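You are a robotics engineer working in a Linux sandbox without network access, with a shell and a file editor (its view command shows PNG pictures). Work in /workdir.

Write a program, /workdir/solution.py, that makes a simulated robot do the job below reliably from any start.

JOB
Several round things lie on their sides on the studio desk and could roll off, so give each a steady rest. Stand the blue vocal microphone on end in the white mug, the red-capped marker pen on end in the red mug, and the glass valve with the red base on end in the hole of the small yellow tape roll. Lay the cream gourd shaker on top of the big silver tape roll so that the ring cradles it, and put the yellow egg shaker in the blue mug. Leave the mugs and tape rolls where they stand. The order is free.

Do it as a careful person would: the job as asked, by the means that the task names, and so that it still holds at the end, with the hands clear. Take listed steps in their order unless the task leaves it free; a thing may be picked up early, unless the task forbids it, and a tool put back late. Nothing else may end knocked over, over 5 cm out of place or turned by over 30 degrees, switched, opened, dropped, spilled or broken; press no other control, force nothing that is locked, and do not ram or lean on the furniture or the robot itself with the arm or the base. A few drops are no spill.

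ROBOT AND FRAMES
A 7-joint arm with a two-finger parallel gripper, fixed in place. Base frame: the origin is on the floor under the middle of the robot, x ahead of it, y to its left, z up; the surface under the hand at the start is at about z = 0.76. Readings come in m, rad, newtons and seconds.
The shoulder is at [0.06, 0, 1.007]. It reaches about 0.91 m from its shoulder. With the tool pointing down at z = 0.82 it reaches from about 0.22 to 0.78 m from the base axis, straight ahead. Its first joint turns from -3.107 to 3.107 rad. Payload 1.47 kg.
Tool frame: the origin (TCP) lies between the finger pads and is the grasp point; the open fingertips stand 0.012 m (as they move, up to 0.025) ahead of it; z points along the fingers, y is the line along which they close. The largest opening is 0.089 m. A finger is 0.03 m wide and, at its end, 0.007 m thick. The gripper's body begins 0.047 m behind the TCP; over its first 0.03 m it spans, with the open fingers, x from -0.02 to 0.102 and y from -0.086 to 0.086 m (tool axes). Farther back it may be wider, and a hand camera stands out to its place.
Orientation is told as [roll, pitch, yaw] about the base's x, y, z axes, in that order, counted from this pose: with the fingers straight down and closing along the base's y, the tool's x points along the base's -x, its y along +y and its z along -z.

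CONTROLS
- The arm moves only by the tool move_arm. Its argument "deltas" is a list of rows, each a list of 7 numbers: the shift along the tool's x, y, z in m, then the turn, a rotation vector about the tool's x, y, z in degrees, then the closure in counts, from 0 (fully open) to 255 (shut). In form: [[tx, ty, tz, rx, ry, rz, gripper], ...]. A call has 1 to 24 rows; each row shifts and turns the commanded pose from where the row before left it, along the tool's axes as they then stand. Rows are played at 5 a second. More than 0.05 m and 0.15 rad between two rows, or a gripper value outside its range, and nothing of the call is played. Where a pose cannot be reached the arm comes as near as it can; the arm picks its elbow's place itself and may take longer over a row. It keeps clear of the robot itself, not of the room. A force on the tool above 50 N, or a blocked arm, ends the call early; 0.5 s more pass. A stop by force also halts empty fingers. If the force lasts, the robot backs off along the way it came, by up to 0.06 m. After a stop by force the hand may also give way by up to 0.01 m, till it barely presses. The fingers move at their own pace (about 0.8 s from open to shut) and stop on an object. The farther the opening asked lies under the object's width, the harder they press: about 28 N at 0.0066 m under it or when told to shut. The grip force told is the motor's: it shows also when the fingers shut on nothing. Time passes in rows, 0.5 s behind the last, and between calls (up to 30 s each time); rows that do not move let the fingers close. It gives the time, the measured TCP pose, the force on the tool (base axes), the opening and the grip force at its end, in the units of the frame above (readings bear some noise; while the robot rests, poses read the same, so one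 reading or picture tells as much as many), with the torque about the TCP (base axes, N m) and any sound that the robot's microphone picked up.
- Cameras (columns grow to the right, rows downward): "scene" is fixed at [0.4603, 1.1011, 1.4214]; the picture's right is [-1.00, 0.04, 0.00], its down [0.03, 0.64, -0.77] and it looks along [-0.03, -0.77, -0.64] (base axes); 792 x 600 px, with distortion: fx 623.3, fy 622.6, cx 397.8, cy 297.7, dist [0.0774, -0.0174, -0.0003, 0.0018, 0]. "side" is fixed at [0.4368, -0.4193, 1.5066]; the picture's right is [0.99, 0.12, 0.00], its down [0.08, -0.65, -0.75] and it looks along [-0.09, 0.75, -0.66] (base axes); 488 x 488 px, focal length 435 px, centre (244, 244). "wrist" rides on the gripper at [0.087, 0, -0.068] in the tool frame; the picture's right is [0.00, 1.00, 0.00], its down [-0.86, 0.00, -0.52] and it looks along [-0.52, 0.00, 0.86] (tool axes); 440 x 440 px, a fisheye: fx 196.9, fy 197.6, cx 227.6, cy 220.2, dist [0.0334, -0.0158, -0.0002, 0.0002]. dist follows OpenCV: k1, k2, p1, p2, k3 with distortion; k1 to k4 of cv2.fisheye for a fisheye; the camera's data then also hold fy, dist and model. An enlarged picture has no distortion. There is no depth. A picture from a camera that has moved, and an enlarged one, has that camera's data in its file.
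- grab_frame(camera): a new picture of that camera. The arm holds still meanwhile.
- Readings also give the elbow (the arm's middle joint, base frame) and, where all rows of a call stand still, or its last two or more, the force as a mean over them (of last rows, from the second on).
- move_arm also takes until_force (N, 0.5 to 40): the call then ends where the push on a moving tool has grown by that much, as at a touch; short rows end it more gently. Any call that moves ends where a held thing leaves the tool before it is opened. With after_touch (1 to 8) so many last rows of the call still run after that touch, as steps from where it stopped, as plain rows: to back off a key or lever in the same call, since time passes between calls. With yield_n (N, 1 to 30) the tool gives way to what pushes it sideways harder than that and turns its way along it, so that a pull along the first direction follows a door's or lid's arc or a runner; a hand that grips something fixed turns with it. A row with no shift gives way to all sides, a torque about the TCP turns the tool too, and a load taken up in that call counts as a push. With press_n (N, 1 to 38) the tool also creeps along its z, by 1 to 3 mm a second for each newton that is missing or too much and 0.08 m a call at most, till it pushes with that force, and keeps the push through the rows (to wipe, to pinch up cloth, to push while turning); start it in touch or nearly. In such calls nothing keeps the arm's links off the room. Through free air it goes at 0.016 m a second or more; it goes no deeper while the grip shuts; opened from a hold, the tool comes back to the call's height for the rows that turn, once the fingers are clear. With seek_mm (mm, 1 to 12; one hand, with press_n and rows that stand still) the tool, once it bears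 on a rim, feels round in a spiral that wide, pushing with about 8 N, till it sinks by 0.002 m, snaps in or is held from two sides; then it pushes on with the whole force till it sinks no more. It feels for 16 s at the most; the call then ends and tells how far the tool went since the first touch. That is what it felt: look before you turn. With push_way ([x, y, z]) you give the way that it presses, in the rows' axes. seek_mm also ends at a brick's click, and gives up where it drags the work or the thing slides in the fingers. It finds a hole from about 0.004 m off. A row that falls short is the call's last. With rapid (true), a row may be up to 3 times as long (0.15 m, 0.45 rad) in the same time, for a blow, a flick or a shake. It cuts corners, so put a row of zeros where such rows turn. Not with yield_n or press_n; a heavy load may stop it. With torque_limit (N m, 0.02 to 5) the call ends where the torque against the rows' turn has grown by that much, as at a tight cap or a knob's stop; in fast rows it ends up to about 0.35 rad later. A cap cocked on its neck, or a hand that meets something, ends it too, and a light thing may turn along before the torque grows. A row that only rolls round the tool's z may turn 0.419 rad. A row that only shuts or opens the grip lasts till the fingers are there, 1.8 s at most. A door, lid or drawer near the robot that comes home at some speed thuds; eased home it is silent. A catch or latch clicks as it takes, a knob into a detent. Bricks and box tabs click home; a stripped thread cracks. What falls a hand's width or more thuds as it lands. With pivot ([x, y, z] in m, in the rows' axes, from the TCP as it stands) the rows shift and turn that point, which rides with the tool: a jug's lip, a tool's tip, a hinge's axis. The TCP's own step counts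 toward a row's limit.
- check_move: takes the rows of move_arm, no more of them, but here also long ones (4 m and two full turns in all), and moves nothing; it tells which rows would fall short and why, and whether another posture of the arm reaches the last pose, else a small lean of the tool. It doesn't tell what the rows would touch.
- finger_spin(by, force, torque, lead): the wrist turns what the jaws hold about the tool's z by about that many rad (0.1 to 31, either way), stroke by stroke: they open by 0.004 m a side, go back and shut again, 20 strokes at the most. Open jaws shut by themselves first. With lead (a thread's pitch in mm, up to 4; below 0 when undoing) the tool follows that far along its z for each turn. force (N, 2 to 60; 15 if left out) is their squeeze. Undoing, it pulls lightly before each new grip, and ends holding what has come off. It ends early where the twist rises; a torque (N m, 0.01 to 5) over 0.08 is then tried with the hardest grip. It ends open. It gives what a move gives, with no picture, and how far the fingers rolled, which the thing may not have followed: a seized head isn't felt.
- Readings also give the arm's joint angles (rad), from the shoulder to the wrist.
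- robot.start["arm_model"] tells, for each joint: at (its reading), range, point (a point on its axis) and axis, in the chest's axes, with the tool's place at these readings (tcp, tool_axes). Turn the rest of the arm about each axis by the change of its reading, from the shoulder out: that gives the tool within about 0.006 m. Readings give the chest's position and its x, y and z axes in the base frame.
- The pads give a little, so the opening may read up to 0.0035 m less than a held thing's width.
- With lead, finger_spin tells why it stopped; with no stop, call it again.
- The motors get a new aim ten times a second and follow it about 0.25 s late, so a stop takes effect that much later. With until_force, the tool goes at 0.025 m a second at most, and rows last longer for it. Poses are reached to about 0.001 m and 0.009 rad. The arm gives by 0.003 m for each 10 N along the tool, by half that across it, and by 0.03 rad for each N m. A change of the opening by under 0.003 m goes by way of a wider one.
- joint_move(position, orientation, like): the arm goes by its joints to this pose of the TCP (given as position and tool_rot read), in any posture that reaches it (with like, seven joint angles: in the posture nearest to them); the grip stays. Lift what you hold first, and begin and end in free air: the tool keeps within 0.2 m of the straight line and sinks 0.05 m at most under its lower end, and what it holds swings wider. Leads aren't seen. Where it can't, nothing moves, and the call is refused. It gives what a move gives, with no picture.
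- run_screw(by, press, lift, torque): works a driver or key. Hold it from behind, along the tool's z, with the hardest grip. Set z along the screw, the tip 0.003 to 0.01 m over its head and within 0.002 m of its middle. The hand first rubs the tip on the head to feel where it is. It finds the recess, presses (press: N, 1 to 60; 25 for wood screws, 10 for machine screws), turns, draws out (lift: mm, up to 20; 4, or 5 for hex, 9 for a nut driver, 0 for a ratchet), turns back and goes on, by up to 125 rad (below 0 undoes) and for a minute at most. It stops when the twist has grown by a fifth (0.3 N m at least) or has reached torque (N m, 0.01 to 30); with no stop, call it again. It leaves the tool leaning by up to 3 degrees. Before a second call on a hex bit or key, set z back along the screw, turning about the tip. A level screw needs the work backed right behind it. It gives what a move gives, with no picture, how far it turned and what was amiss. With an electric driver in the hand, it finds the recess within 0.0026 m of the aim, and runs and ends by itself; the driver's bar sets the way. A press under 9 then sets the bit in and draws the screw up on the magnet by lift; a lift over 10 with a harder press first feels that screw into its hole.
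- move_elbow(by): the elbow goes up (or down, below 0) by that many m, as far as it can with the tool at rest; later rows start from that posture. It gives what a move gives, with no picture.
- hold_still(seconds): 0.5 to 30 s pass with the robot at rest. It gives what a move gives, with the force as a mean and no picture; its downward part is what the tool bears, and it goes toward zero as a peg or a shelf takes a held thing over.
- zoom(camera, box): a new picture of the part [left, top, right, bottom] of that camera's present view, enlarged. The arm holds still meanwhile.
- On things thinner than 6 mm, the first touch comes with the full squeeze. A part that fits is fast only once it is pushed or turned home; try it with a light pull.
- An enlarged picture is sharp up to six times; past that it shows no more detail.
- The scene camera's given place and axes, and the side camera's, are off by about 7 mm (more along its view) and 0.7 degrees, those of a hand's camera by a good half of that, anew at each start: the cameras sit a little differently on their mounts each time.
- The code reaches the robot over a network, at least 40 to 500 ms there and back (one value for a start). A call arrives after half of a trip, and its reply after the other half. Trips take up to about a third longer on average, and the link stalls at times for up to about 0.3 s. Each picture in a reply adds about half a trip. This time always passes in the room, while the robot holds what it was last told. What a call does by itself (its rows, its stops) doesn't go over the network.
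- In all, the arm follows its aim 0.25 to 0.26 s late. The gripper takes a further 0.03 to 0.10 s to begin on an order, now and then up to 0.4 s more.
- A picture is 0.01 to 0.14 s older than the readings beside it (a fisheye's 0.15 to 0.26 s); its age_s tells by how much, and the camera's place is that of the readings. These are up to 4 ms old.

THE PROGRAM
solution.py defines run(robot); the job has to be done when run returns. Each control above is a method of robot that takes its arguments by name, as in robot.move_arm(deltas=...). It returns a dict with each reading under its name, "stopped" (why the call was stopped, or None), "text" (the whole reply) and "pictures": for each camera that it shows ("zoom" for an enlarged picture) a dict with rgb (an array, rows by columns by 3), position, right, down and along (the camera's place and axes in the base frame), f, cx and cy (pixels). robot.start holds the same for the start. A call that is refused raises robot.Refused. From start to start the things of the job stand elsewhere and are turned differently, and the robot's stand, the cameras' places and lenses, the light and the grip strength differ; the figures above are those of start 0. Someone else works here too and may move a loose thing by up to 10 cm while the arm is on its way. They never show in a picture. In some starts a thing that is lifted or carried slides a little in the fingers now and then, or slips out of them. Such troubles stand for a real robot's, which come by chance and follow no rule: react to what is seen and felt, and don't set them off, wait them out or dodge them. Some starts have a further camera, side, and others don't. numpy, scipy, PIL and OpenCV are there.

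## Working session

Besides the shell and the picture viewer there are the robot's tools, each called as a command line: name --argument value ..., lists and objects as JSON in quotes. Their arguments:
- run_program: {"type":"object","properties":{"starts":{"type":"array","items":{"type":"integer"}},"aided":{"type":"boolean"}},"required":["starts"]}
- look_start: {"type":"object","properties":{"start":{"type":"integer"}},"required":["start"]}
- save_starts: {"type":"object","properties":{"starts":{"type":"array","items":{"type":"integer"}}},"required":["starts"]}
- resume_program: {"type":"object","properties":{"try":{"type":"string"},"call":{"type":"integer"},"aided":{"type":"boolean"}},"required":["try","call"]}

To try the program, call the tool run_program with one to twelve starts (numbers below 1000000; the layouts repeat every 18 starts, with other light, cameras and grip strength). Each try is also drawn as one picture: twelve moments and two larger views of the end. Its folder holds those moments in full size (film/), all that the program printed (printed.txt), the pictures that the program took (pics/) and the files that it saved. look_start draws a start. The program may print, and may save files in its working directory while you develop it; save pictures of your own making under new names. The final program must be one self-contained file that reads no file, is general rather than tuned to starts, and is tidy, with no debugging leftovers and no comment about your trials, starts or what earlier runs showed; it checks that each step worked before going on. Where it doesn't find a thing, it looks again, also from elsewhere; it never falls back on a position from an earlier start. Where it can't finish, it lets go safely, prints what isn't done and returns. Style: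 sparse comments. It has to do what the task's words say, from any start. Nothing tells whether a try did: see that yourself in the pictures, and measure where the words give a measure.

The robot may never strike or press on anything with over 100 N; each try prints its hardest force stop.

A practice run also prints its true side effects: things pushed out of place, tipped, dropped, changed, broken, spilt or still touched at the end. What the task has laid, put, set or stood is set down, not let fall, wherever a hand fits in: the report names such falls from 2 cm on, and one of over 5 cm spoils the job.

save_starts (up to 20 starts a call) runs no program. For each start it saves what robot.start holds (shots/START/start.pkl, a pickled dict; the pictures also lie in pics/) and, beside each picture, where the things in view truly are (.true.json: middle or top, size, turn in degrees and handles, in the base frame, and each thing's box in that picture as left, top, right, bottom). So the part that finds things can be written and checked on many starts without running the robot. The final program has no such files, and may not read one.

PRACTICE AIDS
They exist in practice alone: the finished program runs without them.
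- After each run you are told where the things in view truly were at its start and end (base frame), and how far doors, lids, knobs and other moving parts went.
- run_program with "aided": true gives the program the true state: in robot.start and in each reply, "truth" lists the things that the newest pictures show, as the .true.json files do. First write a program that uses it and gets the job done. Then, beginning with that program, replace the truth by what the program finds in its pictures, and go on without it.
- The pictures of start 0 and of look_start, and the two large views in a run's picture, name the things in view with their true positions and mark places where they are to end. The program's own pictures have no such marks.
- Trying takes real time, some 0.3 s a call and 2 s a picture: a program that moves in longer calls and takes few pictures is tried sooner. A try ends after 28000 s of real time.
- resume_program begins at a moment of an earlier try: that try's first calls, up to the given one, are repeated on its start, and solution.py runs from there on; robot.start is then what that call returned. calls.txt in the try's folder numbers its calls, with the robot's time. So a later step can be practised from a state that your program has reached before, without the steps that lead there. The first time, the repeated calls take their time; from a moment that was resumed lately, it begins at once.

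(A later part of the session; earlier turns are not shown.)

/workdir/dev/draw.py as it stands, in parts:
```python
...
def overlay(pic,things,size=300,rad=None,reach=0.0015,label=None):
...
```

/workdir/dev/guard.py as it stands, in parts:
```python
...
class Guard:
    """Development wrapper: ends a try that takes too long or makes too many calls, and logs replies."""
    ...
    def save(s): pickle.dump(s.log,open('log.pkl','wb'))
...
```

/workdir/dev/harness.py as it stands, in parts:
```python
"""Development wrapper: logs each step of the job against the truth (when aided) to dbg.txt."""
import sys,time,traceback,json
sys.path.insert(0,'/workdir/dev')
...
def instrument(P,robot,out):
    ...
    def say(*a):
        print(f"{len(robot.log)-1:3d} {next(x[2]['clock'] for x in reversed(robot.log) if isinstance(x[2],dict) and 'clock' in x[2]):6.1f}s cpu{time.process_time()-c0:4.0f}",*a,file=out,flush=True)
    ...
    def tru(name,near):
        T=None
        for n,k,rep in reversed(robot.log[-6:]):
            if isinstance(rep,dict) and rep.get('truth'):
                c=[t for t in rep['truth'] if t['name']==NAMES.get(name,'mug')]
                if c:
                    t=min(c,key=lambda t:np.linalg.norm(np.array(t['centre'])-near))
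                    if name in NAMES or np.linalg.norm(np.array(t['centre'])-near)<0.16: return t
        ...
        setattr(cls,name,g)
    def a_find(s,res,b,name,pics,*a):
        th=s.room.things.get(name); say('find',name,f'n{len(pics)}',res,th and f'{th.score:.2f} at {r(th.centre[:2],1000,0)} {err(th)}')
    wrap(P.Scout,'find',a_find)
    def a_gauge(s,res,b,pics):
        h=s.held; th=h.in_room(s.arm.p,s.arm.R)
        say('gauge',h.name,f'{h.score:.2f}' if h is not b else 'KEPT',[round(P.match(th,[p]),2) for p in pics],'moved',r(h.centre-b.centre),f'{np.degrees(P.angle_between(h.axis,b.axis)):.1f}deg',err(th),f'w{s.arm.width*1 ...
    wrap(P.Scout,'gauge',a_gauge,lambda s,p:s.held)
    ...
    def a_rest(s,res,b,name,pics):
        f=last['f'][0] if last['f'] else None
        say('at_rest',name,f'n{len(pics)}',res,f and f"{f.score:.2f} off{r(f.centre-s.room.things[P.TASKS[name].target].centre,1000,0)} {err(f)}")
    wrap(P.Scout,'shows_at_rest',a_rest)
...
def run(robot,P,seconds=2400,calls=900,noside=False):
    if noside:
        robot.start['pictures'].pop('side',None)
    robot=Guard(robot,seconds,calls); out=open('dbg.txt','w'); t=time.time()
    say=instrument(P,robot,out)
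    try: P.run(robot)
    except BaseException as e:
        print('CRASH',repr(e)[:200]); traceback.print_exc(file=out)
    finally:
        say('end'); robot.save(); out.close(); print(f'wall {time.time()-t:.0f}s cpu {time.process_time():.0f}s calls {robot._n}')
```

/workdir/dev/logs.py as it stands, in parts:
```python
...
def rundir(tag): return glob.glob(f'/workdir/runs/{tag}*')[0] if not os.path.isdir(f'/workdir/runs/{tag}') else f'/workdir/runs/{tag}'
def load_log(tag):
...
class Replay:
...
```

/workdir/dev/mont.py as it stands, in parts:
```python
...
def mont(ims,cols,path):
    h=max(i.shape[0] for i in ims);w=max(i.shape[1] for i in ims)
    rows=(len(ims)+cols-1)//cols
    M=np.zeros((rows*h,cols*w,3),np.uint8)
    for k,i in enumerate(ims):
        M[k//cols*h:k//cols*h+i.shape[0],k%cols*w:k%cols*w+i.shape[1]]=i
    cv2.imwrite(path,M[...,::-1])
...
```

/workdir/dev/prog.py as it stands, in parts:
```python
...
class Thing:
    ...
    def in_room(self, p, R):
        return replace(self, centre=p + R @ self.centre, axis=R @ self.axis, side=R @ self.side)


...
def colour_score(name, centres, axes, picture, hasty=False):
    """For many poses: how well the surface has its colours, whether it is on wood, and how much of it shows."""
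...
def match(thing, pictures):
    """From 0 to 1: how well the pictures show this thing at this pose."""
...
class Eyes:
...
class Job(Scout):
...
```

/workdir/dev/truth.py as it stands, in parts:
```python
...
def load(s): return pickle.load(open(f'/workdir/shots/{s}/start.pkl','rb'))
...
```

run_program --starts '[0,1]' --aided true

```text
start 0: the program ran to its end; ended at 349 s after 186 calls; force stops 0; side effects: none; picture: runs/014_start0/film.png
truly, at the start (base frame, m): gourd shaker middle [0.591, 0.084, 0.795], turned 128.0 degrees; duct tape middle [0.469, 0.249, 0.784], turned 99.0 degrees; egg shaker middle [0.171, 0.395, 0.781], turned -160.0 degrees; mug middle [0.523, 0.704, 0.807], turned 45.0 degrees; marker pen middle [0.428, 0.603, 0.769], turned 135.0 degrees; mug middle [0.264, 0.35, 0.807], turned 45.0 degrees; vocal microphone middle [0.549, 0.54, 0.784], turned -35.0 degrees; mug middle [0.773, 0.392, 0.807], turned -83.0 degrees; amplifier valve middle [0.342, 0.53, 0.775], turned 99.0 degrees; insulating tape middle [0.551, 0.369, 0.769], turned -34.0 degrees
truly, at the end (base frame, m): gourd shaker middle [0.466, 0.252, 0.841], turned 144.0 degrees; duct tape middle [0.469, 0.249, 0.784], turned 99.0 degrees; egg shaker middle [0.506, 0.697, 0.788], turned 130.0 degrees; mug middle [0.522, 0.703, 0.807], turned 46.0 degrees; marker pen middle [0.251, 0.335, 0.834], turned -160.0 degrees; mug middle [0.264, 0.35, 0.807], turned 45.0 degrees; vocal microphone middle [0.765, 0.412, 0.872], turned 78.0 degrees; mug middle [0.773, 0.392, 0.807], turned -83.0 degrees; amplifier valve middle [0.552, 0.367, 0.807], turned 42.0 degrees; insulating tape middle [0.551, 0.369, 0.769], turned -34.0 degrees; desk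 writing board middle [0.463, 0.452, 0.679], slid to 0.0 (shut 0.0, open 0.32); computer mouse middle [0.68, 0.713, 0.777], turned -140.0 degrees; keyboard c six key middle [0.817, 0.579, 0.8], turned to -0.0 degrees (shut 0.0, open 2.0); transport remote save button middle [0.852, 0.278, 0.788], slid to -0.0 (shut 0.0, open 0.004); keyboard b five key middle [0.829, 0.6, 0.8], turned to -0.0 degrees (shut 0.0, open 2.0)
truly, parts that move: right gooseneck lamp switch turns from 0 (shut) to 38 (open) degrees: 38 at the start, 38 to 38 on the way, 38 at the end; desk writing board slides from 0 (shut) to 320 (open) mm: 0 at the start, 0 to 0 on the way, 0 at the end; keyboard c six key turns from 0 (shut) to 2 (open) degrees: -0 at the start, -0 to -0 on the way, -0 at the end; transport remote save button slides from 0 (shut) to 4 (open) mm: -0 at the start, -0 to -0 on the way, -0 at the end; keyboard b five key turns from 0 (shut) to 2 (open) degrees: -0 at the start, -0 to -0 on the way, -0 at the end; transport remote record button slides from 0 (shut) to 4 (open) mm: -0 at the start, -0 to -0 on the way, -0 at the end; transport remote tempo knob turns from 0 (shut) to 270 (open) degrees: 180 at the start, 180 to 180 on the way, 180 at the end; transport remote play button slides from 0 (shut) to 4 (open) mm: -0 at the start, -0 to -0 on the way, -0 at the end
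All five things are at rest.
wall 723s cpu 121s calls 186

start 1: the program ran to its end; ended at 417 s after 224 calls; force stops 0; side effects: none; picture: runs/014_start1/film.png
truly, at the start (base frame, m): gourd shaker middle [0.829, 0.068, 0.795], turned 115.0 degrees; duct tape middle [0.515, 0.04, 0.784], turned 134.0 degrees; egg shaker middle [0.307, 0.34, 0.781], turned -97.0 degrees; mug middle [0.549, 0.608, 0.807], turned 45.0 degrees; marker pen middle [0.322, 0.463, 0.769], turned -21.0 degrees; mug middle [0.364, 0.19, 0.807], turned 21.0 degrees; vocal microphone middle [0.573, 0.421, 0.784], turned -128.0 degrees; mug middle [0.765, 0.305, 0.807], turned 20.0 degrees; amplifier valve middle [0.423, 0.321, 0.775], turned 126.0 degrees; insulating tape middle [0.593, 0.256, 0.769], turned -135.0 degrees
truly, at the end (base frame, m): gourd shaker middle [0.519, 0.042, 0.843], turned 109.0 degrees; duct tape middle [0.515, 0.04, 0.784], turned 134.0 degrees; egg shaker middle [0.53, 0.6, 0.788], turned 135.0 degrees; mug middle [0.545, 0.606, 0.807], turned 44.0 degrees; marker pen middle [0.346, 0.183, 0.834], turned -124.0 degrees; mug middle [0.364, 0.19, 0.807], turned 21.0 degrees; vocal microphone middle [0.744, 0.303, 0.872], turned 54.0 degrees; mug middle [0.765, 0.305, 0.807], turned 20.0 degrees; amplifier valve middle [0.592, 0.256, 0.807], turned 15.0 degrees; insulating tape middle [0.592, 0.256, 0.769], turned -135.0 degrees; keyboard c six key middle [0.817, 0.509, 0.8], turned to -0.0 degrees (shut 0.0, open 2.0); desk writing board middle [0.463, 0.381, 0.679], slid to 0.0 (shut 0.0, open 0.32); transport remote save button middle [0.852, 0.207, 0.788], slid to -0.0 (shut 0.0, open 0.004); keyboard b five key middle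 [0.829, 0.529, 0.8], turned to -0.0 degrees (shut 0.0, open 2.0); transport remote record button middle [0.876, 0.228, 0.788], slid to -0.0 (shut 0.0, open 0.004); computer mouse middle [0.706, 0.617, 0.777], turned -140.0 degrees
truly, parts that move: right gooseneck lamp switch turns from 0 (shut) to 38 (open) degrees: 38 at the start, 38 to 38 on the way, 38 at the end; desk writing board slides from 0 (shut) to 320 (open) mm: 0 at the start, 0 to 0 on the way, 0 at the end; transport remote save button slides from 0 (shut) to 4 (open) mm: -0 at the start, -0 to -0 on the way, -0 at the end; keyboard c six key turns from 0 (shut) to 2 (open) degrees: -0 at the start, -0 to -0 on the way, -0 at the end; transport remote record button slides from 0 (shut) to 4 (open) mm: -0 at the start, -0 to -0 on the way, -0 at the end; keyboard b five key turns from 0 (shut) to 2 (open) degrees: -0 at the start, -0 to -0 on the way, -0 at the end; transport remote tempo knob turns from 0 (shut) to 270 (open) degrees: 180 at the start, 180 to 180 on the way, 180 at the end; transport remote play button slides from 0 (shut) to 4 (open) mm: -0 at the start, -0 to -0 on the way, -0 at the end
pen: the fingers missed the pen
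All five things are at rest.
wall 882s cpu 141s calls 224
```

```bash
cd /workdir; cut -c1-210 runs/014_start0/dbg.txt | tail -n +14; echo; cut -c1-210 runs/014_start1/dbg.txt | tail -n +14
```

```text
 16   52.4s cpu  39 choose egg final cost0.2 tilt0 pitch0 s-4 w68 [1.3, -0.1, 0.0, 2.4, -0.0, 0.8, -0.6]
 22   66.8s cpu  40 find egg n2 True 0.73 at [169.0, 395.0] err[-2.0, -0.0, 1.0] yaw 112/110 elev 0/tilt0 z[0.76, 0.803]
 26   76.0s cpu  40 picked egg w45.0 [4.1, 0.0, 15.4]
 28   80.0s cpu  40 carry placings cost3.0 tilt30 to go [0.0, 1.0, 0.0] w45.0 [1.0, 1.0, 0.0, 0.8, 0.0, 0.8, -0.1]
 32   81.3s cpu  41 gauge egg 0.63 [0.67, 0.69, 0.31] moved [-1.2, 0.0, 0.9] 2.1deg err[-0.0, -0.0, -2.0] yaw 60/57 elev 32/tilt30 z[0.879, 0.947] w45.0
 32   81.3s cpu  42 find blue mug n3 True 0.51 at [510.0, 692.0] err[1.0, 1.0, 0.0]
 32   81.3s cpu  43 carry placings cost3.0 tilt30 to go [0.0, 0.0, 1.0] w45.0 [1.0, 1.0, 0.0, 0.8, 0.0, 0.8, -0.1]
 35   91.8s cpu  43   stopped: stopped in row 19: the force on the tool changed by as much as was asked; the commanded pose now lies on the row's line, as far along as the tool got [0.0, 0.1, 0.9]
 35   91.8s cpu  43 lower short -4.5 [0.0, 0.1, 0.9] stopped in row 19: the force on the tool changed by as much as was asked; the commanded pose now lies on the row's line, as far along as the tool got
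 37   94.7s cpu  43 let go
 40   95.9s cpu  43 at_rest egg n2 True 0.69 off[-5.0, 5.0, 27.0] err[-0.0, -0.0, -1.0] yaw 33/40 elev 1/tilt36 z[0.758, 0.819]
 40   95.9s cpu  58 choose gourd final cost1.1 tilt16 pitch-0 s-1 w89 [0.1, 0.2, -0.0, 2.2, 0.3, 0.5, -2.4]
 48  127.6s cpu  66 find gourd n2 True 0.40 at [592.0, 83.0] err[1.0, -1.0, 0.0] yaw 129/128 elev 0/tilt0 z[0.76, 0.83]
 52  138.3s cpu  66 picked gourd w75.5 [0.4, -0.0, 3.5]
 55  142.6s cpu  67 carry placings cost1.6 tilt17 to go [0.0, -0.0, 0.0] w75.5 [0.5, 0.0, -0.0, 2.4, 0.2, 0.5, -2.2]
 59  143.8s cpu  69 gauge gourd 0.30 [0.31, 0.32, 0.21] moved [2.0, -0.0, -2.9] 0.3deg err[-1.0, -0.0, 3.0] yaw 144/143 elev -0/tilt0 z[0.84, 0.91] w75.5
 59  143.8s cpu  70 find silver roll n3 True 0.53 at [469.0, 249.0] err[0.0, -0.0, -0.0]
 60  148.8s cpu  70 carry placings cost2.1 tilt17 to go [-0.0, 0.0, -0.0] w75.5 [0.5, 0.0, -0.0, 2.4, 0.3, 0.5, -2.2]
 65  150.8s cpu  72 gauge gourd 0.29 [0.32, 0.28, 0.19] moved [-0.4, -0.2, -0.4] 0.3deg err[-0.0, -1.0, 3.0] yaw 144/144 elev 0/tilt1 z[0.836, 0.908] w75.5
 65  150.8s cpu  73 find silver roll n3 True 0.48 at [469.0, 249.0] err[0.0, -0.0, -0.0]
 66  155.7s cpu  73 carry placings cost2.1 tilt17 to go [0.0, -0.0, 0.0] w75.5 [0.5, 0.0, -0.0, 2.4, 0.3, 0.5, -2.2]
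 72  158.6s cpu  75 gauge gourd 0.31 [0.34, 0.29, 0.22] moved [-0.0, 0.0, -0.3] 0.2deg err[-1.0, -1.0, 3.0] yaw 144/144 elev -0/tilt1 z[0.836, 0.908] w75.5
 72  158.6s cpu  77 find silver roll n3 True 0.49 at [469.0, 249.0] err[0.0, -0.0, -0.0]
 73  163.9s cpu  77 carry placings cost2.2 tilt17 to go [0.0, -0.0, 0.0] w75.5 [0.5, 0.0, -0.0, 2.4, 0.3, 0.5, -2.2]
 80  167.6s cpu  78 gauge gourd 0.32 [0.37, 0.29, 0.24] moved [0.0, 0.0, 0.2] 0.2deg err[-1.0, -1.0, 4.0] yaw 144/144 elev 0/tilt1 z[0.837, 0.908] w75.5
 80  167.6s cpu  79 find silver roll n3 True 0.51 at [469.0, 249.0] err[0.0, -0.0, -0.0]
 81  171.8s cpu  79 carry placings cost2.2 tilt17 to go [0.0, -0.0, -0.0] w75.5 [0.5, 0.0, -0.0, 2.4, 0.3, 0.5, -2.2]
 86  178.6s cpu  79   stopped: stopped in row 9: the force on the tool changed by as much as was asked; the commanded pose now lies on the row's line, as far along as the tool got [0.2, -0.9, 0.0]
 86  178.6s cpu  79 lower short 5.8 [0.2, -0.9, 0.0] stopped in row 9: the force on the tool changed by as much as was asked; the commanded pose now lies on the row's line, as far along as the tool got
 89  182.8s cpu  79 let go
 92  184.0s cpu  81 at_rest gourd n2 False 0.32 off[-4.0, 1.0, 83.0] err[-1.0, -2.0, 2.0] yaw 143/144 elev 5/tilt3 z[0.803, 0.88]
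 95  188.7s cpu  81 at_rest gourd n1 True 0.50 off[-2.0, 3.0, 82.0] err[1.0, 0.0, 1.0] yaw -36/144 elev -4/tilt3 z[0.803, 0.88]
 95  188.7s cpu  89 choose pen final cost0.0 tilt30 pitch-30 s-55 w41 [0.7, 0.9, 0.0, 1.0, 0.5, 1.2, -1.8]
100  202.2s cpu  90 find pen n2 True 0.73 at [427.0, 602.0] err[-1.0, -1.0, -0.0] yaw 135/135 elev -0/tilt0 z[0.76, 0.778]
104  211.7s cpu  90 picked pen w16.9 [36.3, -0.0, 45.9]
106  217.5s cpu  91 carry placings cost0.4 tilt60 to go [-0.0, 1.0, 0.0] w16.9 [0.8, 0.6, 0.0, 1.4, 0.4, 2.2, 0.4]
110  218.7s cpu  93 gauge pen 0.44 [0.69, 0.29, 0.06] moved [-0.5, -0.7, 4.6] 3.2deg err[-1.0, 1.0, 1.0] yaw -160/-155 elev -87/tilt94 z[0.871, 1.007] w16.9
110  218.7s cpu  95 find red mug n3 True 0.36 at [249.0, 337.0] err[-1.0, 1.0, 0.0]
110  218.7s cpu  96 carry placings cost0.4 tilt57 to go [2.0, 2.0, 3.0] w16.9 [0.8, 0.5, 0.0, 1.4, 0.4, 2.1, 0.4]
113  232.4s cpu  96   stopped: stopped in row 12: the force on the tool changed by as much as was asked; the commanded pose now lies on the row's line, as far along as the tool got [0.3, -0.1, 0.4]
113  232.4s cpu  96 lower short 0.2 [0.3, -0.1, 0.4] stopped in row 12: the force on the tool changed by as much as was asked; the commanded pose now lies on the row's line, as far along as the tool got
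116  236.8s cpu  96 let go
119  237.9s cpu  96 at_rest pen n2 True 0.64 off[-1.0, -2.0, 75.0] err[-2.0, 0.0, 1.0] yaw 9/-160 elev -90/tilt90 z[0.767, 0.902]
119  237.9s cpu 100 choose microphone final cost0.0 tilt17 pitch20 s26 w56 [0.8, 0.6, 0.0, 1.6, 0.1, 0.6, -0.2]
125  248.3s cpu 101 find microphone n2 True 0.59 at [548.0, 538.0] err[-1.0, -2.0, -3.0] yaw -125/-125 elev 3/tilt0 z[0.759, 0.808]
129  257.1s cpu 101 picked microphone w33.5 [21.0, -0.0, 20.0]
131  262.6s cpu 103 carry placings cost0.1 tilt70 to go [-1.0, -0.0, -0.0] w33.5 [0.7, 0.9, -0.0, 1.1, -1.4, 0.8, -1.4]
135  263.8s cpu 105 gauge microphone 0.38 [0.33, 0.55, 0.21] moved [0.1, 0.5, 1.8] 0.5deg err[4.0, -0.0, 2.0] yaw -161/-12 elev 89/tilt87 z[0.869, 1.082] w33.5
135  263.8s cpu 106 find white mug n3 True 0.50 at [771.0, 411.0] err[1.0, 0.0, 0.0]
135  263.8s cpu 107 carry placings cost0.1 tilt70 to go [-2.0, -0.0, 1.0] w33.5 [0.7, 0.9, -0.0, 1.1, -1.4, 0.8, -1.4]
138  277.6s cpu 107   stopped: stopped in row 14: the force on the tool changed by as much as was asked; the commanded pose now lies on the row's line, as far along as the tool got [-0.1, 0.0, 0.6]
138  277.6s cpu 107 lower short 1.3 [-0.1, 0.0, 0.6] stopped in row 14: the force on the tool changed by as much as was asked; the commanded pose now lies on the row's line, as far along as the tool got
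141  282.4s cpu 107 let go
144  283.6s cpu 108 at_rest microphone n2 True 0.48 off[0.0, -1.0, 115.0] err[6.0, -2.0, 3.0] yaw 115/-12 elev 87/tilt88 z[0.766, 0.979]
144  283.6s cpu 111 choose valve final cost0.0 tilt20 pitch20 s23 w55 [0.9, 0.9, 0.0, 0.9, 0.2, 1.5, 0.7]
149  293.4s cpu 112 find valve n2 True 0.61 at [340.0, 529.0] err[-2.0, -1.0, 0.0] yaw 10/9 elev 0/tilt0 z[0.76, 0.791]
153  302.0s cpu 112 picked valve w30.9 [-17.1, -0.0, 21.4]
155  306.9s cpu 112 carry placings cost0.0 tilt70 to go [0.0, -0.0, 1.0] w30.9 [1.1, 0.9, -0.0, 1.3, -1.1, 1.6, 2.3]
159  308.0s cpu 114 gauge valve 0.38 [0.33, 0.0, 0.44] moved [-1.3, 0.2, 0.5] 0.5deg err[-0.0, 1.0, -4.0] yaw -32/-47 elev 89/tilt89 z[0.801, 0.897] w30.9
159  308.0s cpu 115 find yellow roll n3 True 0.78 at [550.0, 369.0] err[-1.0, -0.0, 0.0]
159  308.0s cpu 115 carry placings cost0.0 tilt70 to go [0.0, 0.0, 2.0] w30.9 [1.1, 0.9, -0.0, 1.3, -1.1, 1.6, 2.3]
163  320.3s cpu 115   stopped: stopped in row 18: the force on the tool changed by as much as was asked; the commanded pose now lies on the row's line, as far along as the tool got [-0.9, 0.3, 0.3]
163  320.3s cpu 115 lower short -4.6 [-0.9, 0.3, 0.3] stopped in row 18: the force on the tool changed by as much as was asked; the commanded pose now lies on the row's line, as far along as the tool got
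166  324.5s cpu 115 let go
169  325.7s cpu 116 at_rest valve n2 True 0.34 off[1.0, -1.0, 43.0] err[-0.0, 1.0, -4.0] yaw 150/-48 elev 90/tilt90 z[0.76, 0.855]
174  332.1s cpu 116 at_rest egg n3 False 0.14 off[-15.0, 11.0, 30.0] err[-11.0, 6.0, 2.0] yaw 120/40 elev -0/tilt36 z[0.758, 0.819]
177  334.7s cpu 117 at_rest egg n2 False 0.23 off[-16.0, 11.0, 30.0] err[-12.0, 6.0, 2.0] yaw 120/40 elev -1/tilt36 z[0.758, 0.819]
180  339.8s cpu 117 at_rest egg n1 True 0.67 off[-7.0, 2.0, 30.0] err[-2.0, -3.0, 2.0] yaw -141/40 elev 1/tilt36 z[0.758, 0.819]
180  339.8s cpu 118 at_rest gourd n3 True 0.51 off[-2.0, 2.0, 83.0] err[1.0, -1.0, 2.0] yaw 143/144 elev 4/tilt3 z[0.803, 0.88]
180  339.8s cpu 119 at_rest microphone n3 True 0.41 off[-2.0, 4.0, 115.0] err[4.0, 3.0, 3.0] yaw -98/-12 elev 88/tilt88 z[0.766, 0.979]
180  339.8s cpu 119 at_rest pen n3 True 0.50 off[-0.0, -0.0, 76.0] err[-2.0, 2.0, 2.0] yaw 98/-160 elev -89/tilt90 z[0.767, 0.902]
180  339.8s cpu 120 at_rest valve n3 False 0.30 off[-0.0, -0.0, 49.0] err[-2.0, 1.0, 2.0] yaw 136/-48 elev 87/tilt90 z[0.76, 0.855]
183  343.5s cpu 120 at_rest valve n2 False None
186  348.6s cpu 120 at_rest valve n1 True 0.45 off[2.0, 1.0, 48.0] err[-0.0, 2.0, 1.0] yaw -100/-48 elev 87/tilt90 z[0.76, 0.855]
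186  348.6s cpu 120 end

    red mug 0.59; silver roll 0.58; yellow roll 0.32; white mug 0.73; blue mug 0.45; microphone 0.69; gourd 0.55; egg 0.91; pen 0.78; valve 0.58
 16   52.4s cpu  45 choose egg final cost0.0 tilt0 pitch-0 s-4 w68 [0.9, -0.0, -0.0, 2.4, -0.0, 0.8, -2.1]
 21   65.8s cpu  46 find egg n2 True 0.68 at [308.0, 339.0] err[1.0, -1.0, 0.0] yaw 173/173 elev 0/tilt0 z[0.76, 0.803]
 26   76.2s cpu  46 picked egg w44.5 [3.8, 0.0, 14.5]
 28   81.1s cpu  47 carry placings cost1.6 tilt18 to go [-0.0, -1.0, 0.0] w44.5 [0.9, 0.9, 0.0, 1.0, 0.1, 1.0, -0.2]
 32   82.3s cpu  48 gauge egg 0.57 [0.4, 0.49, 0.88] moved [0.8, -0.9, -1.2] 1.5deg err[-1.0, 1.0, 1.0] yaw 60/58 elev 20/tilt19 z[0.878, 0.941] w44.5
 32   82.3s cpu  50 find blue mug n3 False 0.45 at [533.0, 596.0] err[-3.0, 2.0, 0.0]
 36   87.7s cpu  51 find blue mug n3 False 0.45 at [533.0, 596.0] err[-3.0, 2.0, 0.0]
 36   87.7s cpu  52 carry placings cost1.6 tilt18 to go [1.0, -1.0, -1.0] w44.5 [0.9, 0.9, 0.0, 1.0, 0.1, 1.0, -0.2]
 39   97.2s cpu  52   stopped: stopped in row 14: the force on the tool changed by as much as was asked; the commanded pose now lies on the row's line, as far along as the tool got [0.2, 0.3, 0.9]
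 39   97.2s cpu  52 lower short -0.2 [0.2, 0.3, 0.9] stopped in row 14: the force on the tool changed by as much as was asked; the commanded pose now lies on the row's line, as far along as the tool got
 41  100.3s cpu  52 let go
 44  101.5s cpu  52 at_rest egg n2 True 0.61 off[-4.0, 5.0, 29.0] err[-1.0, 2.0, 1.0] yaw 44/45 elev -0/tilt36 z[0.758, 0.819]
 44  101.5s cpu  61 choose gourd final cost2.4 tilt31 pitch30 s29 w89 [0.3, 1.0, -0.0, 1.0, -0.6, 1.1, -1.4]
 50  118.5s cpu  63 find gourd n2 False 0.55 at [829.0, 69.0] err[0.0, 1.0, 0.0] yaw 114/115 elev 0/tilt0 z[0.76, 0.83]
 53  118.5s cpu  64 find gourd n3 False 0.55 at [829.0, 69.0] err[0.0, 1.0, 0.0] yaw 114/115 elev 0/tilt0 z[0.76, 0.83]
 58  127.3s cpu  66 find gourd n3 True 0.59 at [829.0, 69.0] err[0.0, 1.0, 0.0] yaw 115/115 elev 0/tilt0 z[0.76, 0.83]
 58  127.3s cpu  66 sought ('gourd',)
 58  127.3s cpu  74 choose gourd final cost1.2 tilt41 pitch40 s15 w89 [0.4, 1.0, -0.0, 1.0, -0.8, 1.1, 1.9]
 63  143.5s cpu  75 find gourd n2 True 0.46 at [829.0, 69.0] err[0.0, 1.0, 0.0] yaw 114/115 elev 0/tilt0 z[0.76, 0.83]
 65  150.4s cpu  76   stopped: stopped in row 15: the force on the tool changed by as much as was asked; the commanded pose now lies on the row's line, as far along as the tool got [1.2, 1.9, 2.4]
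 67  153.8s cpu  76 picked gourd w71.3 [10.9, -0.0, 9.3]
 69  159.5s cpu  77 carry placings cost2.0 tilt41 to go [-0.0, -1.0, 0.0] w71.3 [0.4, 0.1, -0.0, 2.3, -1.0, 0.9, 2.4]
 73  160.8s cpu  78 gauge gourd 0.29 [0.21, 0.43, 0.0] moved [1.4, -0.2, 1.4] 0.7deg err[-0.0, 0.0, -0.0] yaw 108/109 elev -1/tilt5 z[0.837, 0.914] w71.3
 73  160.8s cpu  80 find silver roll n3 True 0.37 at [515.0, 40.0] err[0.0, 0.0, -0.0]
 73  160.8s cpu  80 carry placings cost1.9 tilt40 to go [-1.0, 1.0, 1.0] w71.3 [0.4, 0.1, -0.0, 2.3, -0.9, 0.9, 2.4]
 76  169.8s cpu  80   stopped: stopped in row 8: the force on the tool changed by as much as was asked; the commanded pose now lies on the row's line, as far along as the tool got [0.1, 1.0, -0.7]
 76  169.8s cpu  80 lower short 6.7 [0.1, 1.0, -0.7] stopped in row 8: the force on the tool changed by as much as was asked; the commanded pose now lies on the row's line, as far along as the tool got
 79  174.5s cpu  80 let go
 82  175.7s cpu  81 at_rest gourd n2 True 0.40 off[5.0, 5.0, 85.0] err[1.0, 4.0, 2.0] yaw -72/109 elev 0/tilt2 z[0.806, 0.879]
 82  175.7s cpu  87 choose pen final cost0.0 tilt30 pitch30 s55 w42 [0.7, 0.6, -0.0, 1.6, 0.5, 1.3, -2.3]
 88  194.4s cpu  88 find pen n2 True 0.72 at [322.0, 462.0] err[-0.0, -1.0, -0.0] yaw -21/-21 elev 0/tilt0 z[0.76, 0.778]
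 94  205.6s cpu  88 pick_up TROUBLE the fingers missed the pen
 95  207.8s cpu  88 freed
 95  207.8s cpu  93 choose microphone final cost0.0 tilt27 pitch30 s29 w56 [0.9, 0.8, -0.0, 1.3, -0.5, 1.1, -1.3]
101  217.8s cpu  95 find microphone n2 True 0.47 at [572.0, 421.0] err[-1.0, -0.0, -3.0] yaw 142/142 elev 3/tilt0 z[0.759, 0.808]
106  229.7s cpu  95 picked microphone w34.1 [-21.2, -0.0, 23.8]
108  237.5s cpu  98 carry placings cost0.1 tilt60 to go [-0.0, -0.0, -1.0] w34.1 [0.7, 0.8, -0.0, 1.1, -1.1, 1.2, 1.7]
112  238.8s cpu  99 gauge microphone 0.24 [0.08, 0.48, 0.0] moved [0.6, -0.4, -0.1] 0.2deg err[3.0, -1.0, 2.0] yaw 29/-36 elev 89/tilt87 z[0.871, 1.085] w34.1
112  238.8s cpu 101 find white mug n3 True 0.46 at [748.0, 299.0] err[1.0, 1.0, 0.0]
112  238.8s cpu 101 carry placings cost0.1 tilt60 to go [-1.0, 1.0, -1.0] w34.1 [0.7, 0.8, -0.0, 1.1, -1.1, 1.2, 1.7]
117  253.9s cpu 101   stopped: stopped in row 13: the force on the tool changed by as much as was asked; the commanded pose now lies on the row's line, as far along as the tool got [0.7, 0.6, -2.6]
117  253.9s cpu 101 lower short 1.1 [0.7, 0.6, -2.6] stopped in row 13: the force on the tool changed by as much as was asked; the commanded pose now lies on the row's line, as far along as the tool got
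120  258.8s cpu 101 let go
123  260.0s cpu 102 at_rest microphone n2 True 0.34 off[-1.0, 4.0, 117.0] err[3.0, 1.0, 5.0] yaw 163/-36 elev 89/tilt88 z[0.766, 0.979]
123  260.0s cpu 103 choose valve final cost0.0 tilt30 pitch30 s23 w55 [0.7, 0.8, 0.0, 1.1, 0.0, 1.7, 0.1]
128  268.8s cpu 105 find valve n2 True 0.60 at [422.0, 322.0] err[-1.0, 1.0, 0.0] yaw 35/36 elev 0/tilt0 z[0.76, 0.791]
128  268.8s cpu 105 find red mug n2 False 0.59 at [345.0, 182.0] err[-1.0, -2.0, 0.0]
128  268.8s cpu 106 find pen n2 True 0.76 at [301.0, 384.0] err[-1.0, 2.0, -0.0] yaw -37/-37 elev 0/tilt18 z[0.758, 0.781]
134  282.4s cpu 106 picked valve w30.6 [-12.9, 0.0, 24.9]
136  287.2s cpu 106 carry placings cost0.1 tilt60 to go [0.0, -0.0, -0.0] w30.2 [0.8, 0.7, -0.0, 1.5, -1.0, 1.4, 2.3]
140  288.4s cpu 108 gauge valve 0.35 [0.39, 0.0, 0.0] moved [-1.7, -0.9, -0.5] 1.2deg err[-1.0, 3.0, -1.0] yaw 117/-75 elev 89/tilt90 z[0.799, 0.895] w30.2
140  288.4s cpu 109 find yellow roll n3 True 0.45 at [592.0, 257.0] err[-1.0, 1.0, 1.0]
140  288.4s cpu 109 carry placings cost0.0 tilt59 to go [-0.0, -2.0, 1.0] w30.2 [0.8, 0.7, -0.0, 1.5, -1.0, 1.4, 2.3]
144  299.6s cpu 109   stopped: stopped in row 14: the force on the tool changed by as much as was asked; the commanded pose now lies on the row's line, as far along as the tool got [-0.5, -0.1, 0.7]
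144  299.6s cpu 109 lower short -1.3 [-0.5, -0.1, 0.7] stopped in row 14: the force on the tool changed by as much as was asked; the commanded pose now lies on the row's line, as far along as the tool got
147  304.2s cpu 109 let go
150  305.5s cpu 110 at_rest valve n2 False 0.24 off[-0.0, -2.0, 46.0] err[-0.0, -2.0, -1.0] yaw 80/-75 elev 86/tilt90 z[0.76, 0.855]
153  309.9s cpu 110 at_rest valve n1 True 0.34 off[1.0, -2.0, 47.0] err[1.0, -1.0, 0.0] yaw -33/-75 elev 87/tilt90 z[0.76, 0.855]
158  314.9s cpu 111 at_rest egg n3 True 0.50 off[-3.0, 6.0, 30.0] err[0.0, 3.0, 2.0] yaw 42/45 elev -1/tilt36 z[0.758, 0.819]
158  314.9s cpu 111 at_rest gourd n3 True 0.60 off[4.0, 3.0, 86.0] err[-0.0, 1.0, 3.0] yaw -72/109 elev -2/tilt2 z[0.806, 0.879]
158  314.9s cpu 112 at_rest microphone n3 False 0.28 off[-1.0, 2.0, 114.0] err[3.0, -1.0, 2.0] yaw -68/-36 elev 89/tilt88 z[0.766, 0.979]
161  319.1s cpu 113 at_rest microphone n2 False 0.28 off[-2.0, -14.0, 113.0] err[2.0, -17.0, 1.0] yaw 84/-36 elev 83/tilt88 z[0.766, 0.979]
164  324.0s cpu 114 at_rest microphone n1 False 0.14 off[-19.0, -4.0, 113.0] err[-15.0, -8.0, 1.0] yaw 33/-36 elev 90/tilt88 z[0.766, 0.979]
167  324.0s cpu 116 at_rest microphone n3 True 0.40 off[-2.0, 4.0, 115.0] err[2.0, 1.0, 3.0] yaw -51/-36 elev 88/tilt88 z[0.766, 0.979]
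167  324.0s cpu 116 at_rest valve n3 False 0.17 off[-0.0, 1.0, 46.0] err[-0.0, 1.0, -1.0] yaw 110/-75 elev 87/tilt90 z[0.76, 0.855]
170  328.9s cpu 117 at_rest valve n2 False 0.17 off[0.0, 1.0, 48.0] err[0.0, 1.0, 1.0] yaw 67/-75 elev 87/tilt90 z[0.76, 0.855]
173  333.3s cpu 117 at_rest valve n1 True 0.38 off[-1.0, 2.0, 47.0] err[-1.0, 3.0, 0.0] yaw -170/-75 elev 86/tilt90 z[0.76, 0.855]
173  333.3s cpu 124 choose pen final cost0.0 tilt40 pitch40 s58 w42 [0.5, 0.3, -0.0, 2.0, 0.7, 1.2, -2.4]
178  347.0s cpu 125 find pen n2 True 0.76 at [302.0, 382.0] err[-0.0, -0.0, -0.0] yaw -38/-37 elev 0/tilt18 z[0.758, 0.781]
183  357.1s cpu 125 picked pen w19.1 [30.1, 0.0, 53.5]
185  364.4s cpu 128 carry placings cost0.4 tilt50 to go [-0.0, -1.0, 0.0] w18.5 [0.9, 0.2, -0.0, 1.9, -0.4, 1.9, -0.5]
189  365.6s cpu 130 gauge pen 0.31 [0.33, 0.27, 0.0] moved [-0.5, -1.8, 1.0] 0.4deg err[-1.0, -2.0, -1.0] yaw 55/60 elev 89/tilt91 z[0.874, 1.009] w18.5
189  365.6s cpu 131 find red mug n3 True 0.46 at [345.0, 182.0] err[-1.0, -2.0, 0.0]
189  365.6s cpu 131 carry placings cost0.4 tilt49 to go [1.0, 0.0, 1.0] w18.5 [0.9, 0.2, -0.0, 1.9, -0.4, 1.9, -0.5]
192  378.9s cpu 131   stopped: stopped in row 14: the force on the tool changed by as much as was asked; the commanded pose now lies on the row's line, as far along as the tool got [0.4, 0.4, 1.0]
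192  378.9s cpu 131 lower short -1.0 [0.4, 0.4, 1.0] stopped in row 14: the force on the tool changed by as much as was asked; the commanded pose now lies on the row's line, as far along as the tool got
195  383.6s cpu 132 let go
198  384.9s cpu 132 at_rest pen n2 True 0.39 off[-0.0, -1.0, 76.0] err[-1.0, -2.0, 2.0] yaw 48/-124 elev 88/tilt90 z[0.767, 0.902]
203  389.8s cpu 133 at_rest egg n3 True 0.50 off[-3.0, 6.0, 30.0] err[0.0, 3.0, 2.0] yaw 42/45 elev -1/tilt36 z[0.758, 0.819]
203  389.8s cpu 133 at_rest gourd n3 True 0.58 off[4.0, 3.0, 86.0] err[-0.0, 1.0, 3.0] yaw 108/109 elev 2/tilt2 z[0.806, 0.879]
203  389.8s cpu 134 at_rest microphone n3 False 0.28 off[-1.0, 2.0, 114.0] err[3.0, -1.0, 2.0] yaw -75/-36 elev 89/tilt88 z[0.766, 0.979]
206  394.1s cpu 135 at_rest microphone n2 False 0.28 off[-2.0, -14.0, 113.0] err[2.0, -18.0, 1.0] yaw 84/-36 elev 83/tilt88 z[0.766, 0.979]
209  399.9s cpu 136 at_rest microphone n1 False 0.23 off[13.0, 14.0, 113.0] err[17.0, 11.0, 1.0] yaw -143/-36 elev 89/tilt88 z[0.766, 0.979]
212  399.9s cpu 138 at_rest microphone n3 True 0.40 off[-2.0, 4.0, 116.0] err[2.0, 1.0, 4.0] yaw -50/-36 elev 88/tilt88 z[0.766, 0.979]
212  399.9s cpu 138 at_rest pen n3 True 0.57 off[2.0, 2.0, 76.0] err[1.0, 0.0, 2.0] yaw -143/-124 elev 89/tilt90 z[0.767, 0.902]
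212  399.9s cpu 139 at_rest valve n3 False 0.17 off[-0.0, 2.0, 47.0] err[-1.0, 2.0, -0.0] yaw 112/-75 elev 87/tilt90 z[0.76, 0.855]
215  405.3s cpu 139 at_rest valve n2 False 0.27 off[0.0, 0.0, 47.0] err[0.0, 1.0, 0.0] yaw 67/-75 elev 87/tilt90 z[0.76, 0.855]
218  409.6s cpu 140 at_rest valve n1 False 0.15 off[1.0, 2.0, 48.0] err[1.0, 2.0, 1.0] yaw -144/-75 elev 88/tilt90 z[0.76, 0.855]
221  409.6s cpu 140 at_rest valve n3 False 0.21 off[-0.0, -1.0, 45.0] err[-1.0, -0.0, -2.0] yaw 87/-75 elev 88/tilt90 z[0.76, 0.855]
224  416.3s cpu 140 at_rest valve n1 True 0.44 off[2.0, -0.0, 48.0] err[2.0, 0.0, 1.0] yaw -34/-75 elev 87/tilt90 z[0.76, 0.855]
224  416.3s cpu 140 end
```

View /workdir/runs/014_start1/film.png

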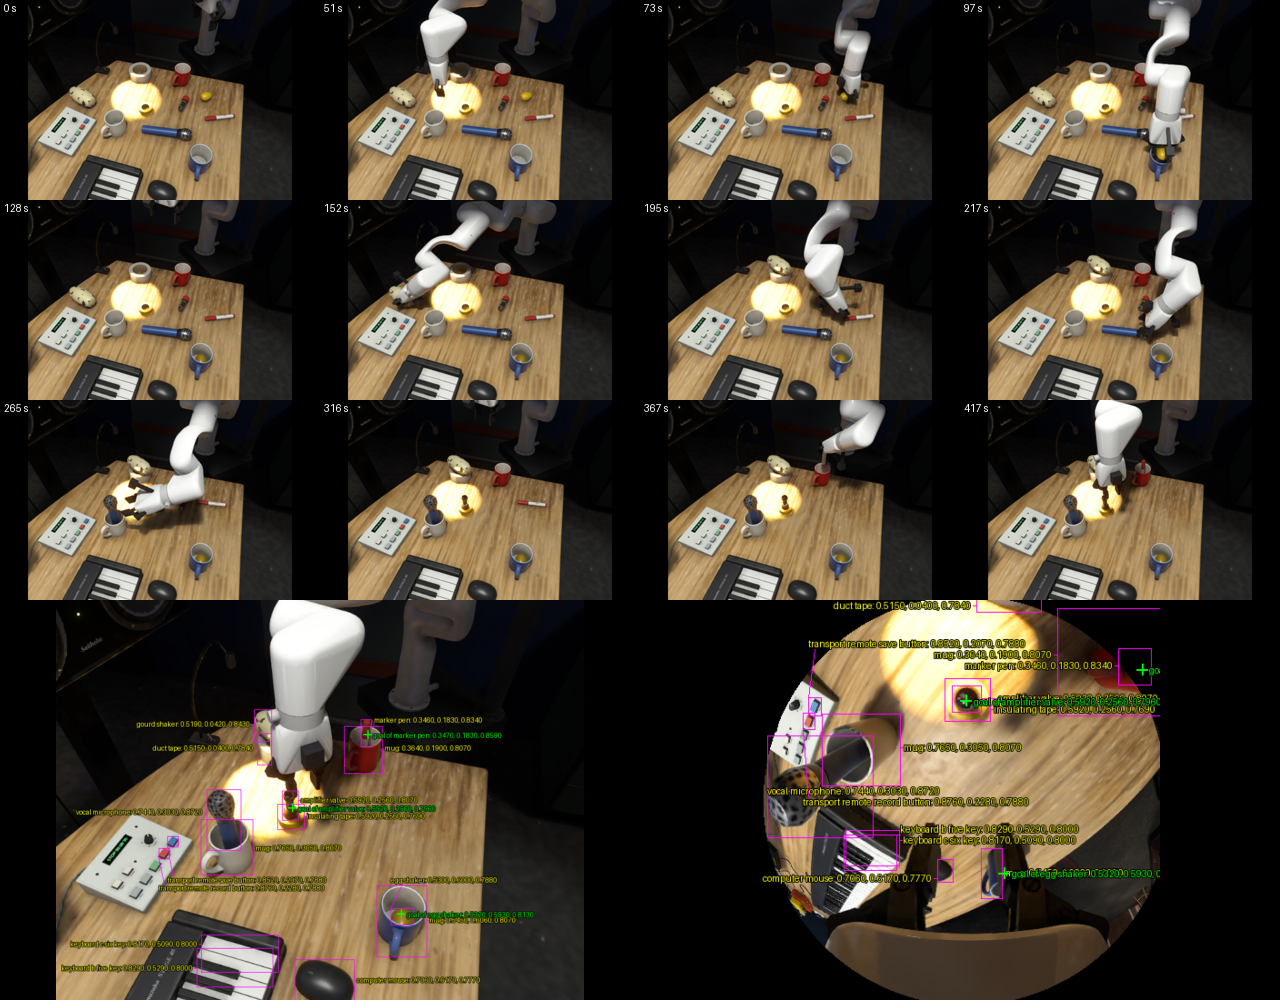

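```bash
cd /workdir; python - <<'E'
s=open('dev/harness.py').read()
s=s.replace("    def a_find(s,res,b,name,pics,*a):\n        th=s.room.things.get(name);","""    dv=P.Eyes.develop
    def develop(s,camera,data):
        pic=dv(s,camera,data); key=camera if len(robot.log)==1 else next(iter(robot.log[-1][2]['pictures']))
        pic.meta=(len(robot.log)-1,key,camera,s.arm.p,s.arm.R,s.arm.width,s.arm.q); return pic
    P.Eyes.develop=develop
    def case(kind,s,name,pics,res,args=None,th=None):
        tup=lambda t:t and (t.name,t.centre,t.axis,t.score,t.side)
        th=th or s.room.things.get(name)
        robot.cases.append(dict(kind=kind,name=name,call=len(robot.log)-1,pics=[p.meta for p in pics],res=res,args=args,thing=tup(th),truth=th and tru(name,th.centre),
            errors={c:e.copy() for c,e in s.eyes.errors.items()},things=[tup(t) for t in s.room.things.values()],held=tup(s.held),done=set(s.done)))
    def a_find(s,res,b,name,pics,*a):
        case('find',s,name,pics,res,a); th=s.room.things.get(name);""")
s=s.replace("        h=s.held; th=h.in_room(s.arm.p,s.arm.R)\n","        h=s.held; th=h.in_room(s.arm.p,s.arm.R); case('gauge',s,h.name,pics,h is not b,(b.centre,b.axis,b.side),th)\n")
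s=s.replace("        f=last['f'][0] if last['f'] else None\n","        f=last['f'][0] if last['f'] else None; case('rest',s,name,pics,res,None,f)\n")
s=s.replace("robot=Guard(robot,seconds,calls);","robot=Guard(robot,seconds,calls); robot.cases=[];")
s=s.replace("say('end'); robot.save();","say('end'); robot.save(); pickle.dump(robot.cases,open('cases.pkl','wb'));").replace("import sys,time,traceback,json","import sys,time,traceback,json,pickle")
open('dev/harness.py','w').write(s)
E
cat > dev/replay.py <<'E'
"""Replays a run with the program that it used; writes cases.pkl into the run's folder."""
import sys,os,shutil,tempfile; sys.path.insert(0,'/workdir/dev')
from logs import *; import harness
d=rundir(sys.argv[1]); L=load_log(sys.argv[1]); tmp=tempfile.mkdtemp(); os.chdir(tmp); sys.path.insert(0,d)
import prog_used
harness.run(Replay(L),prog_used); shutil.copy('cases.pkl',d)
E
cat > dev/cases.py <<'E'
import sys; sys.path.insert(0,'/workdir/dev')
from prog import *; import prog; from logs import *; from draw import overlay; from mont import mont
from types import SimpleNamespace as NS
_L={}
def cases(tag):
    C=pickle.load(open(rundir(tag)+'/cases.pkl','rb'))
    for c in C: c['tag']=tag
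    return C
def build(c):
    """-> scout-like Job with the case's room, and its pictures"""
    if c['tag'] not in _L: _L[c['tag']]=load_log(c['tag'])
    L=_L[c['tag']]; rob=Replay(L); job=Job(rob)
    for k,e in c['errors'].items():
        if k in job.eyes.errors: job.eyes.errors[k][:]=e
    job.room.things={t[0]:Thing(*t) for t in c['things']}; job.held=c['held'] and Thing(*c['held']); job.done=c['done']
    pics=[]
    for i,key,cam,p,R,w,q in c['pics']:
        a=job.arm; a.p,a.R,a.width,a.q=p,R,w,q
        d=L[i][2]['pictures'][key]; pics.append(job.eyes.develop(cam,dict(d,rgb=cv2.imread(d['file'])[...,::-1].copy())))
        pics[-1].label=cam+('Z' if key=='zoom' else '')
    return job,pics
def show(sel,path='/workdir/v/a.png',size=260,cols=6,per=3):
    ims=[]
    for tag,call,name in sel:
        c=[c for c in cases(tag) if c['call']==call and c['name']==name][-1]; job,pics=build(c); th=Thing(*c['thing']) if c['thing'] else job.room.things[name]
        for p in (pics+[None]*per)[:per]:
            if p is None: ims.append(np.zeros((size,size,3),np.uint8)); continue
            col,_,seen=colour_score(name,th.centre[None],th.axis[None],p)
            ims.append(overlay(p,[th],size,label=f'{call} {p.label} m{match(th,[p]):.2f} c{col[0]:.2f} s{seen[0]:.2f}'))
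    mont(ims,cols,path)
E
export OPENBLAS_NUM_THREADS=1; (python dev/replay.py 014_start0 & python dev/replay.py 014_start1; wait); python -c "
import sys; sys.path.insert(0,'dev')
from cases import *
a,b='014_start0','014_start1'
show([(b,32,'blue mug'),(b,50,'gourd'),(b,73,'gourd'),(b,112,'microphone'),(b,140,'valve'),(b,167,'valve'),(b,158,'microphone'),(b,128,'red mug')])
"
```

```text
All five things are at rest.
wall 133s cpu 127s calls 186
pen: the fingers missed the pen
All five things are at rest.
wall 154s cpu 149s calls 224
```

View /workdir/v/a.png

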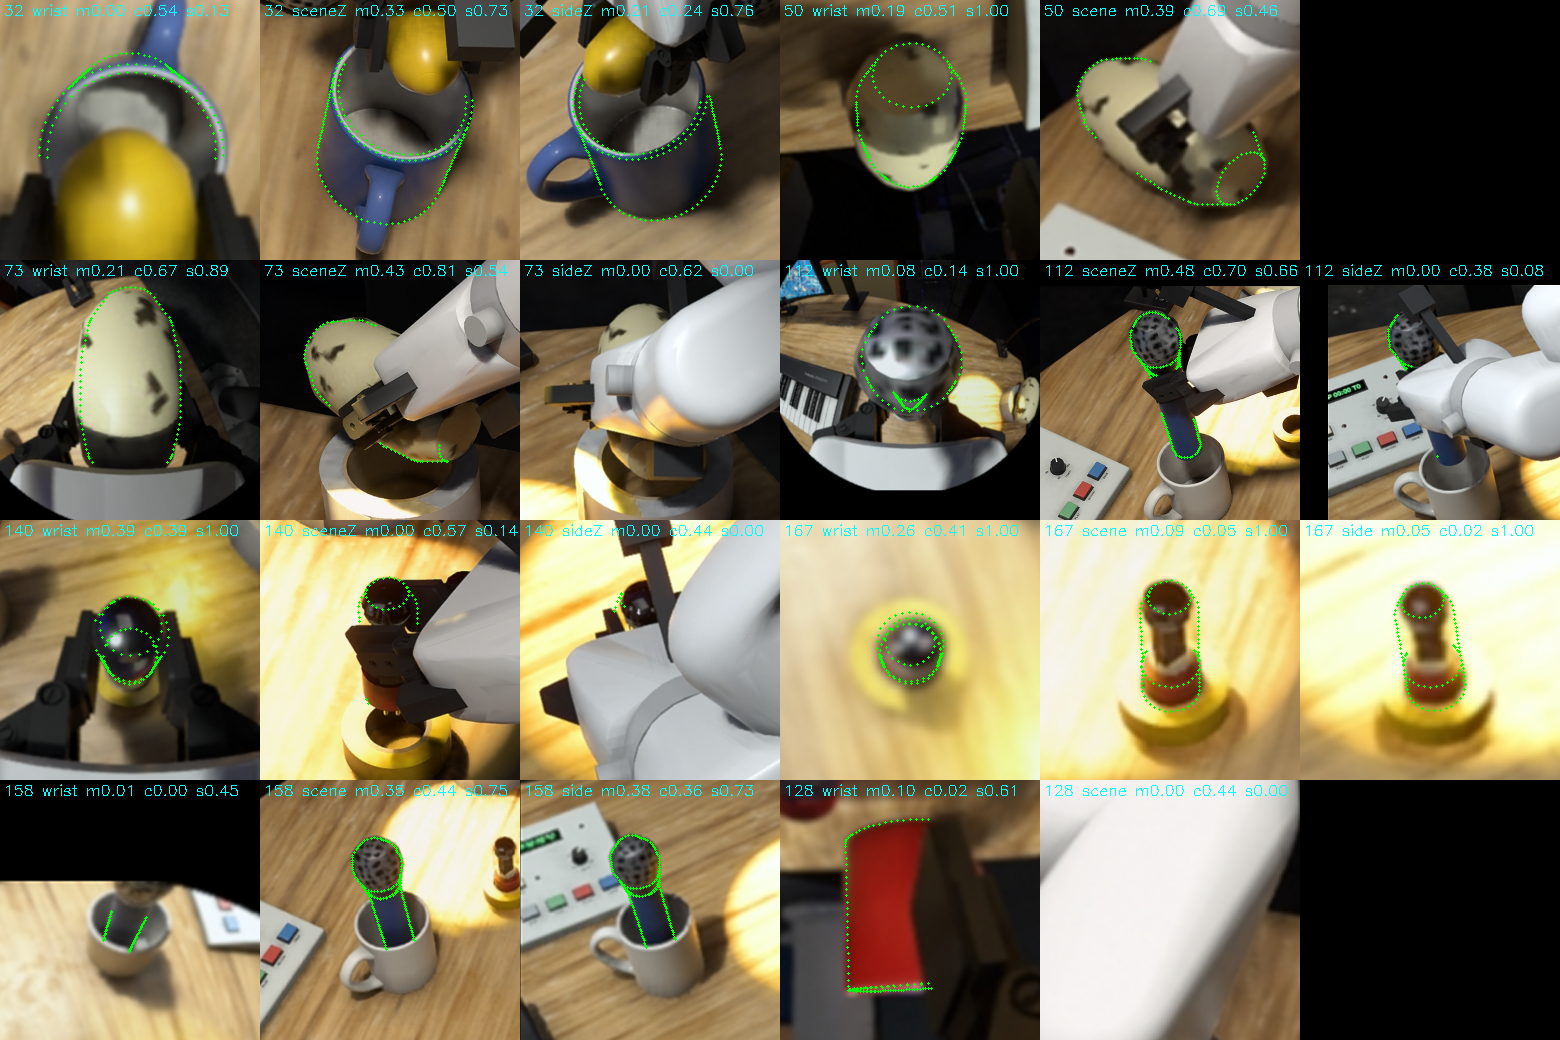

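```bash
cd /workdir; export OPENBLAS_NUM_THREADS=1; python -c "
import sys; sys.path.insert(0,'dev')
from cases import *
a,b='014_start0','014_start1'
show([(a,149,'valve'),(b,128,'valve'),(a,169,'valve'),(b,150,'valve'),(a,159,'valve'),(b,221,'valve')],size=330,cols=4,per=2)
"
```

```text
(no output)
```

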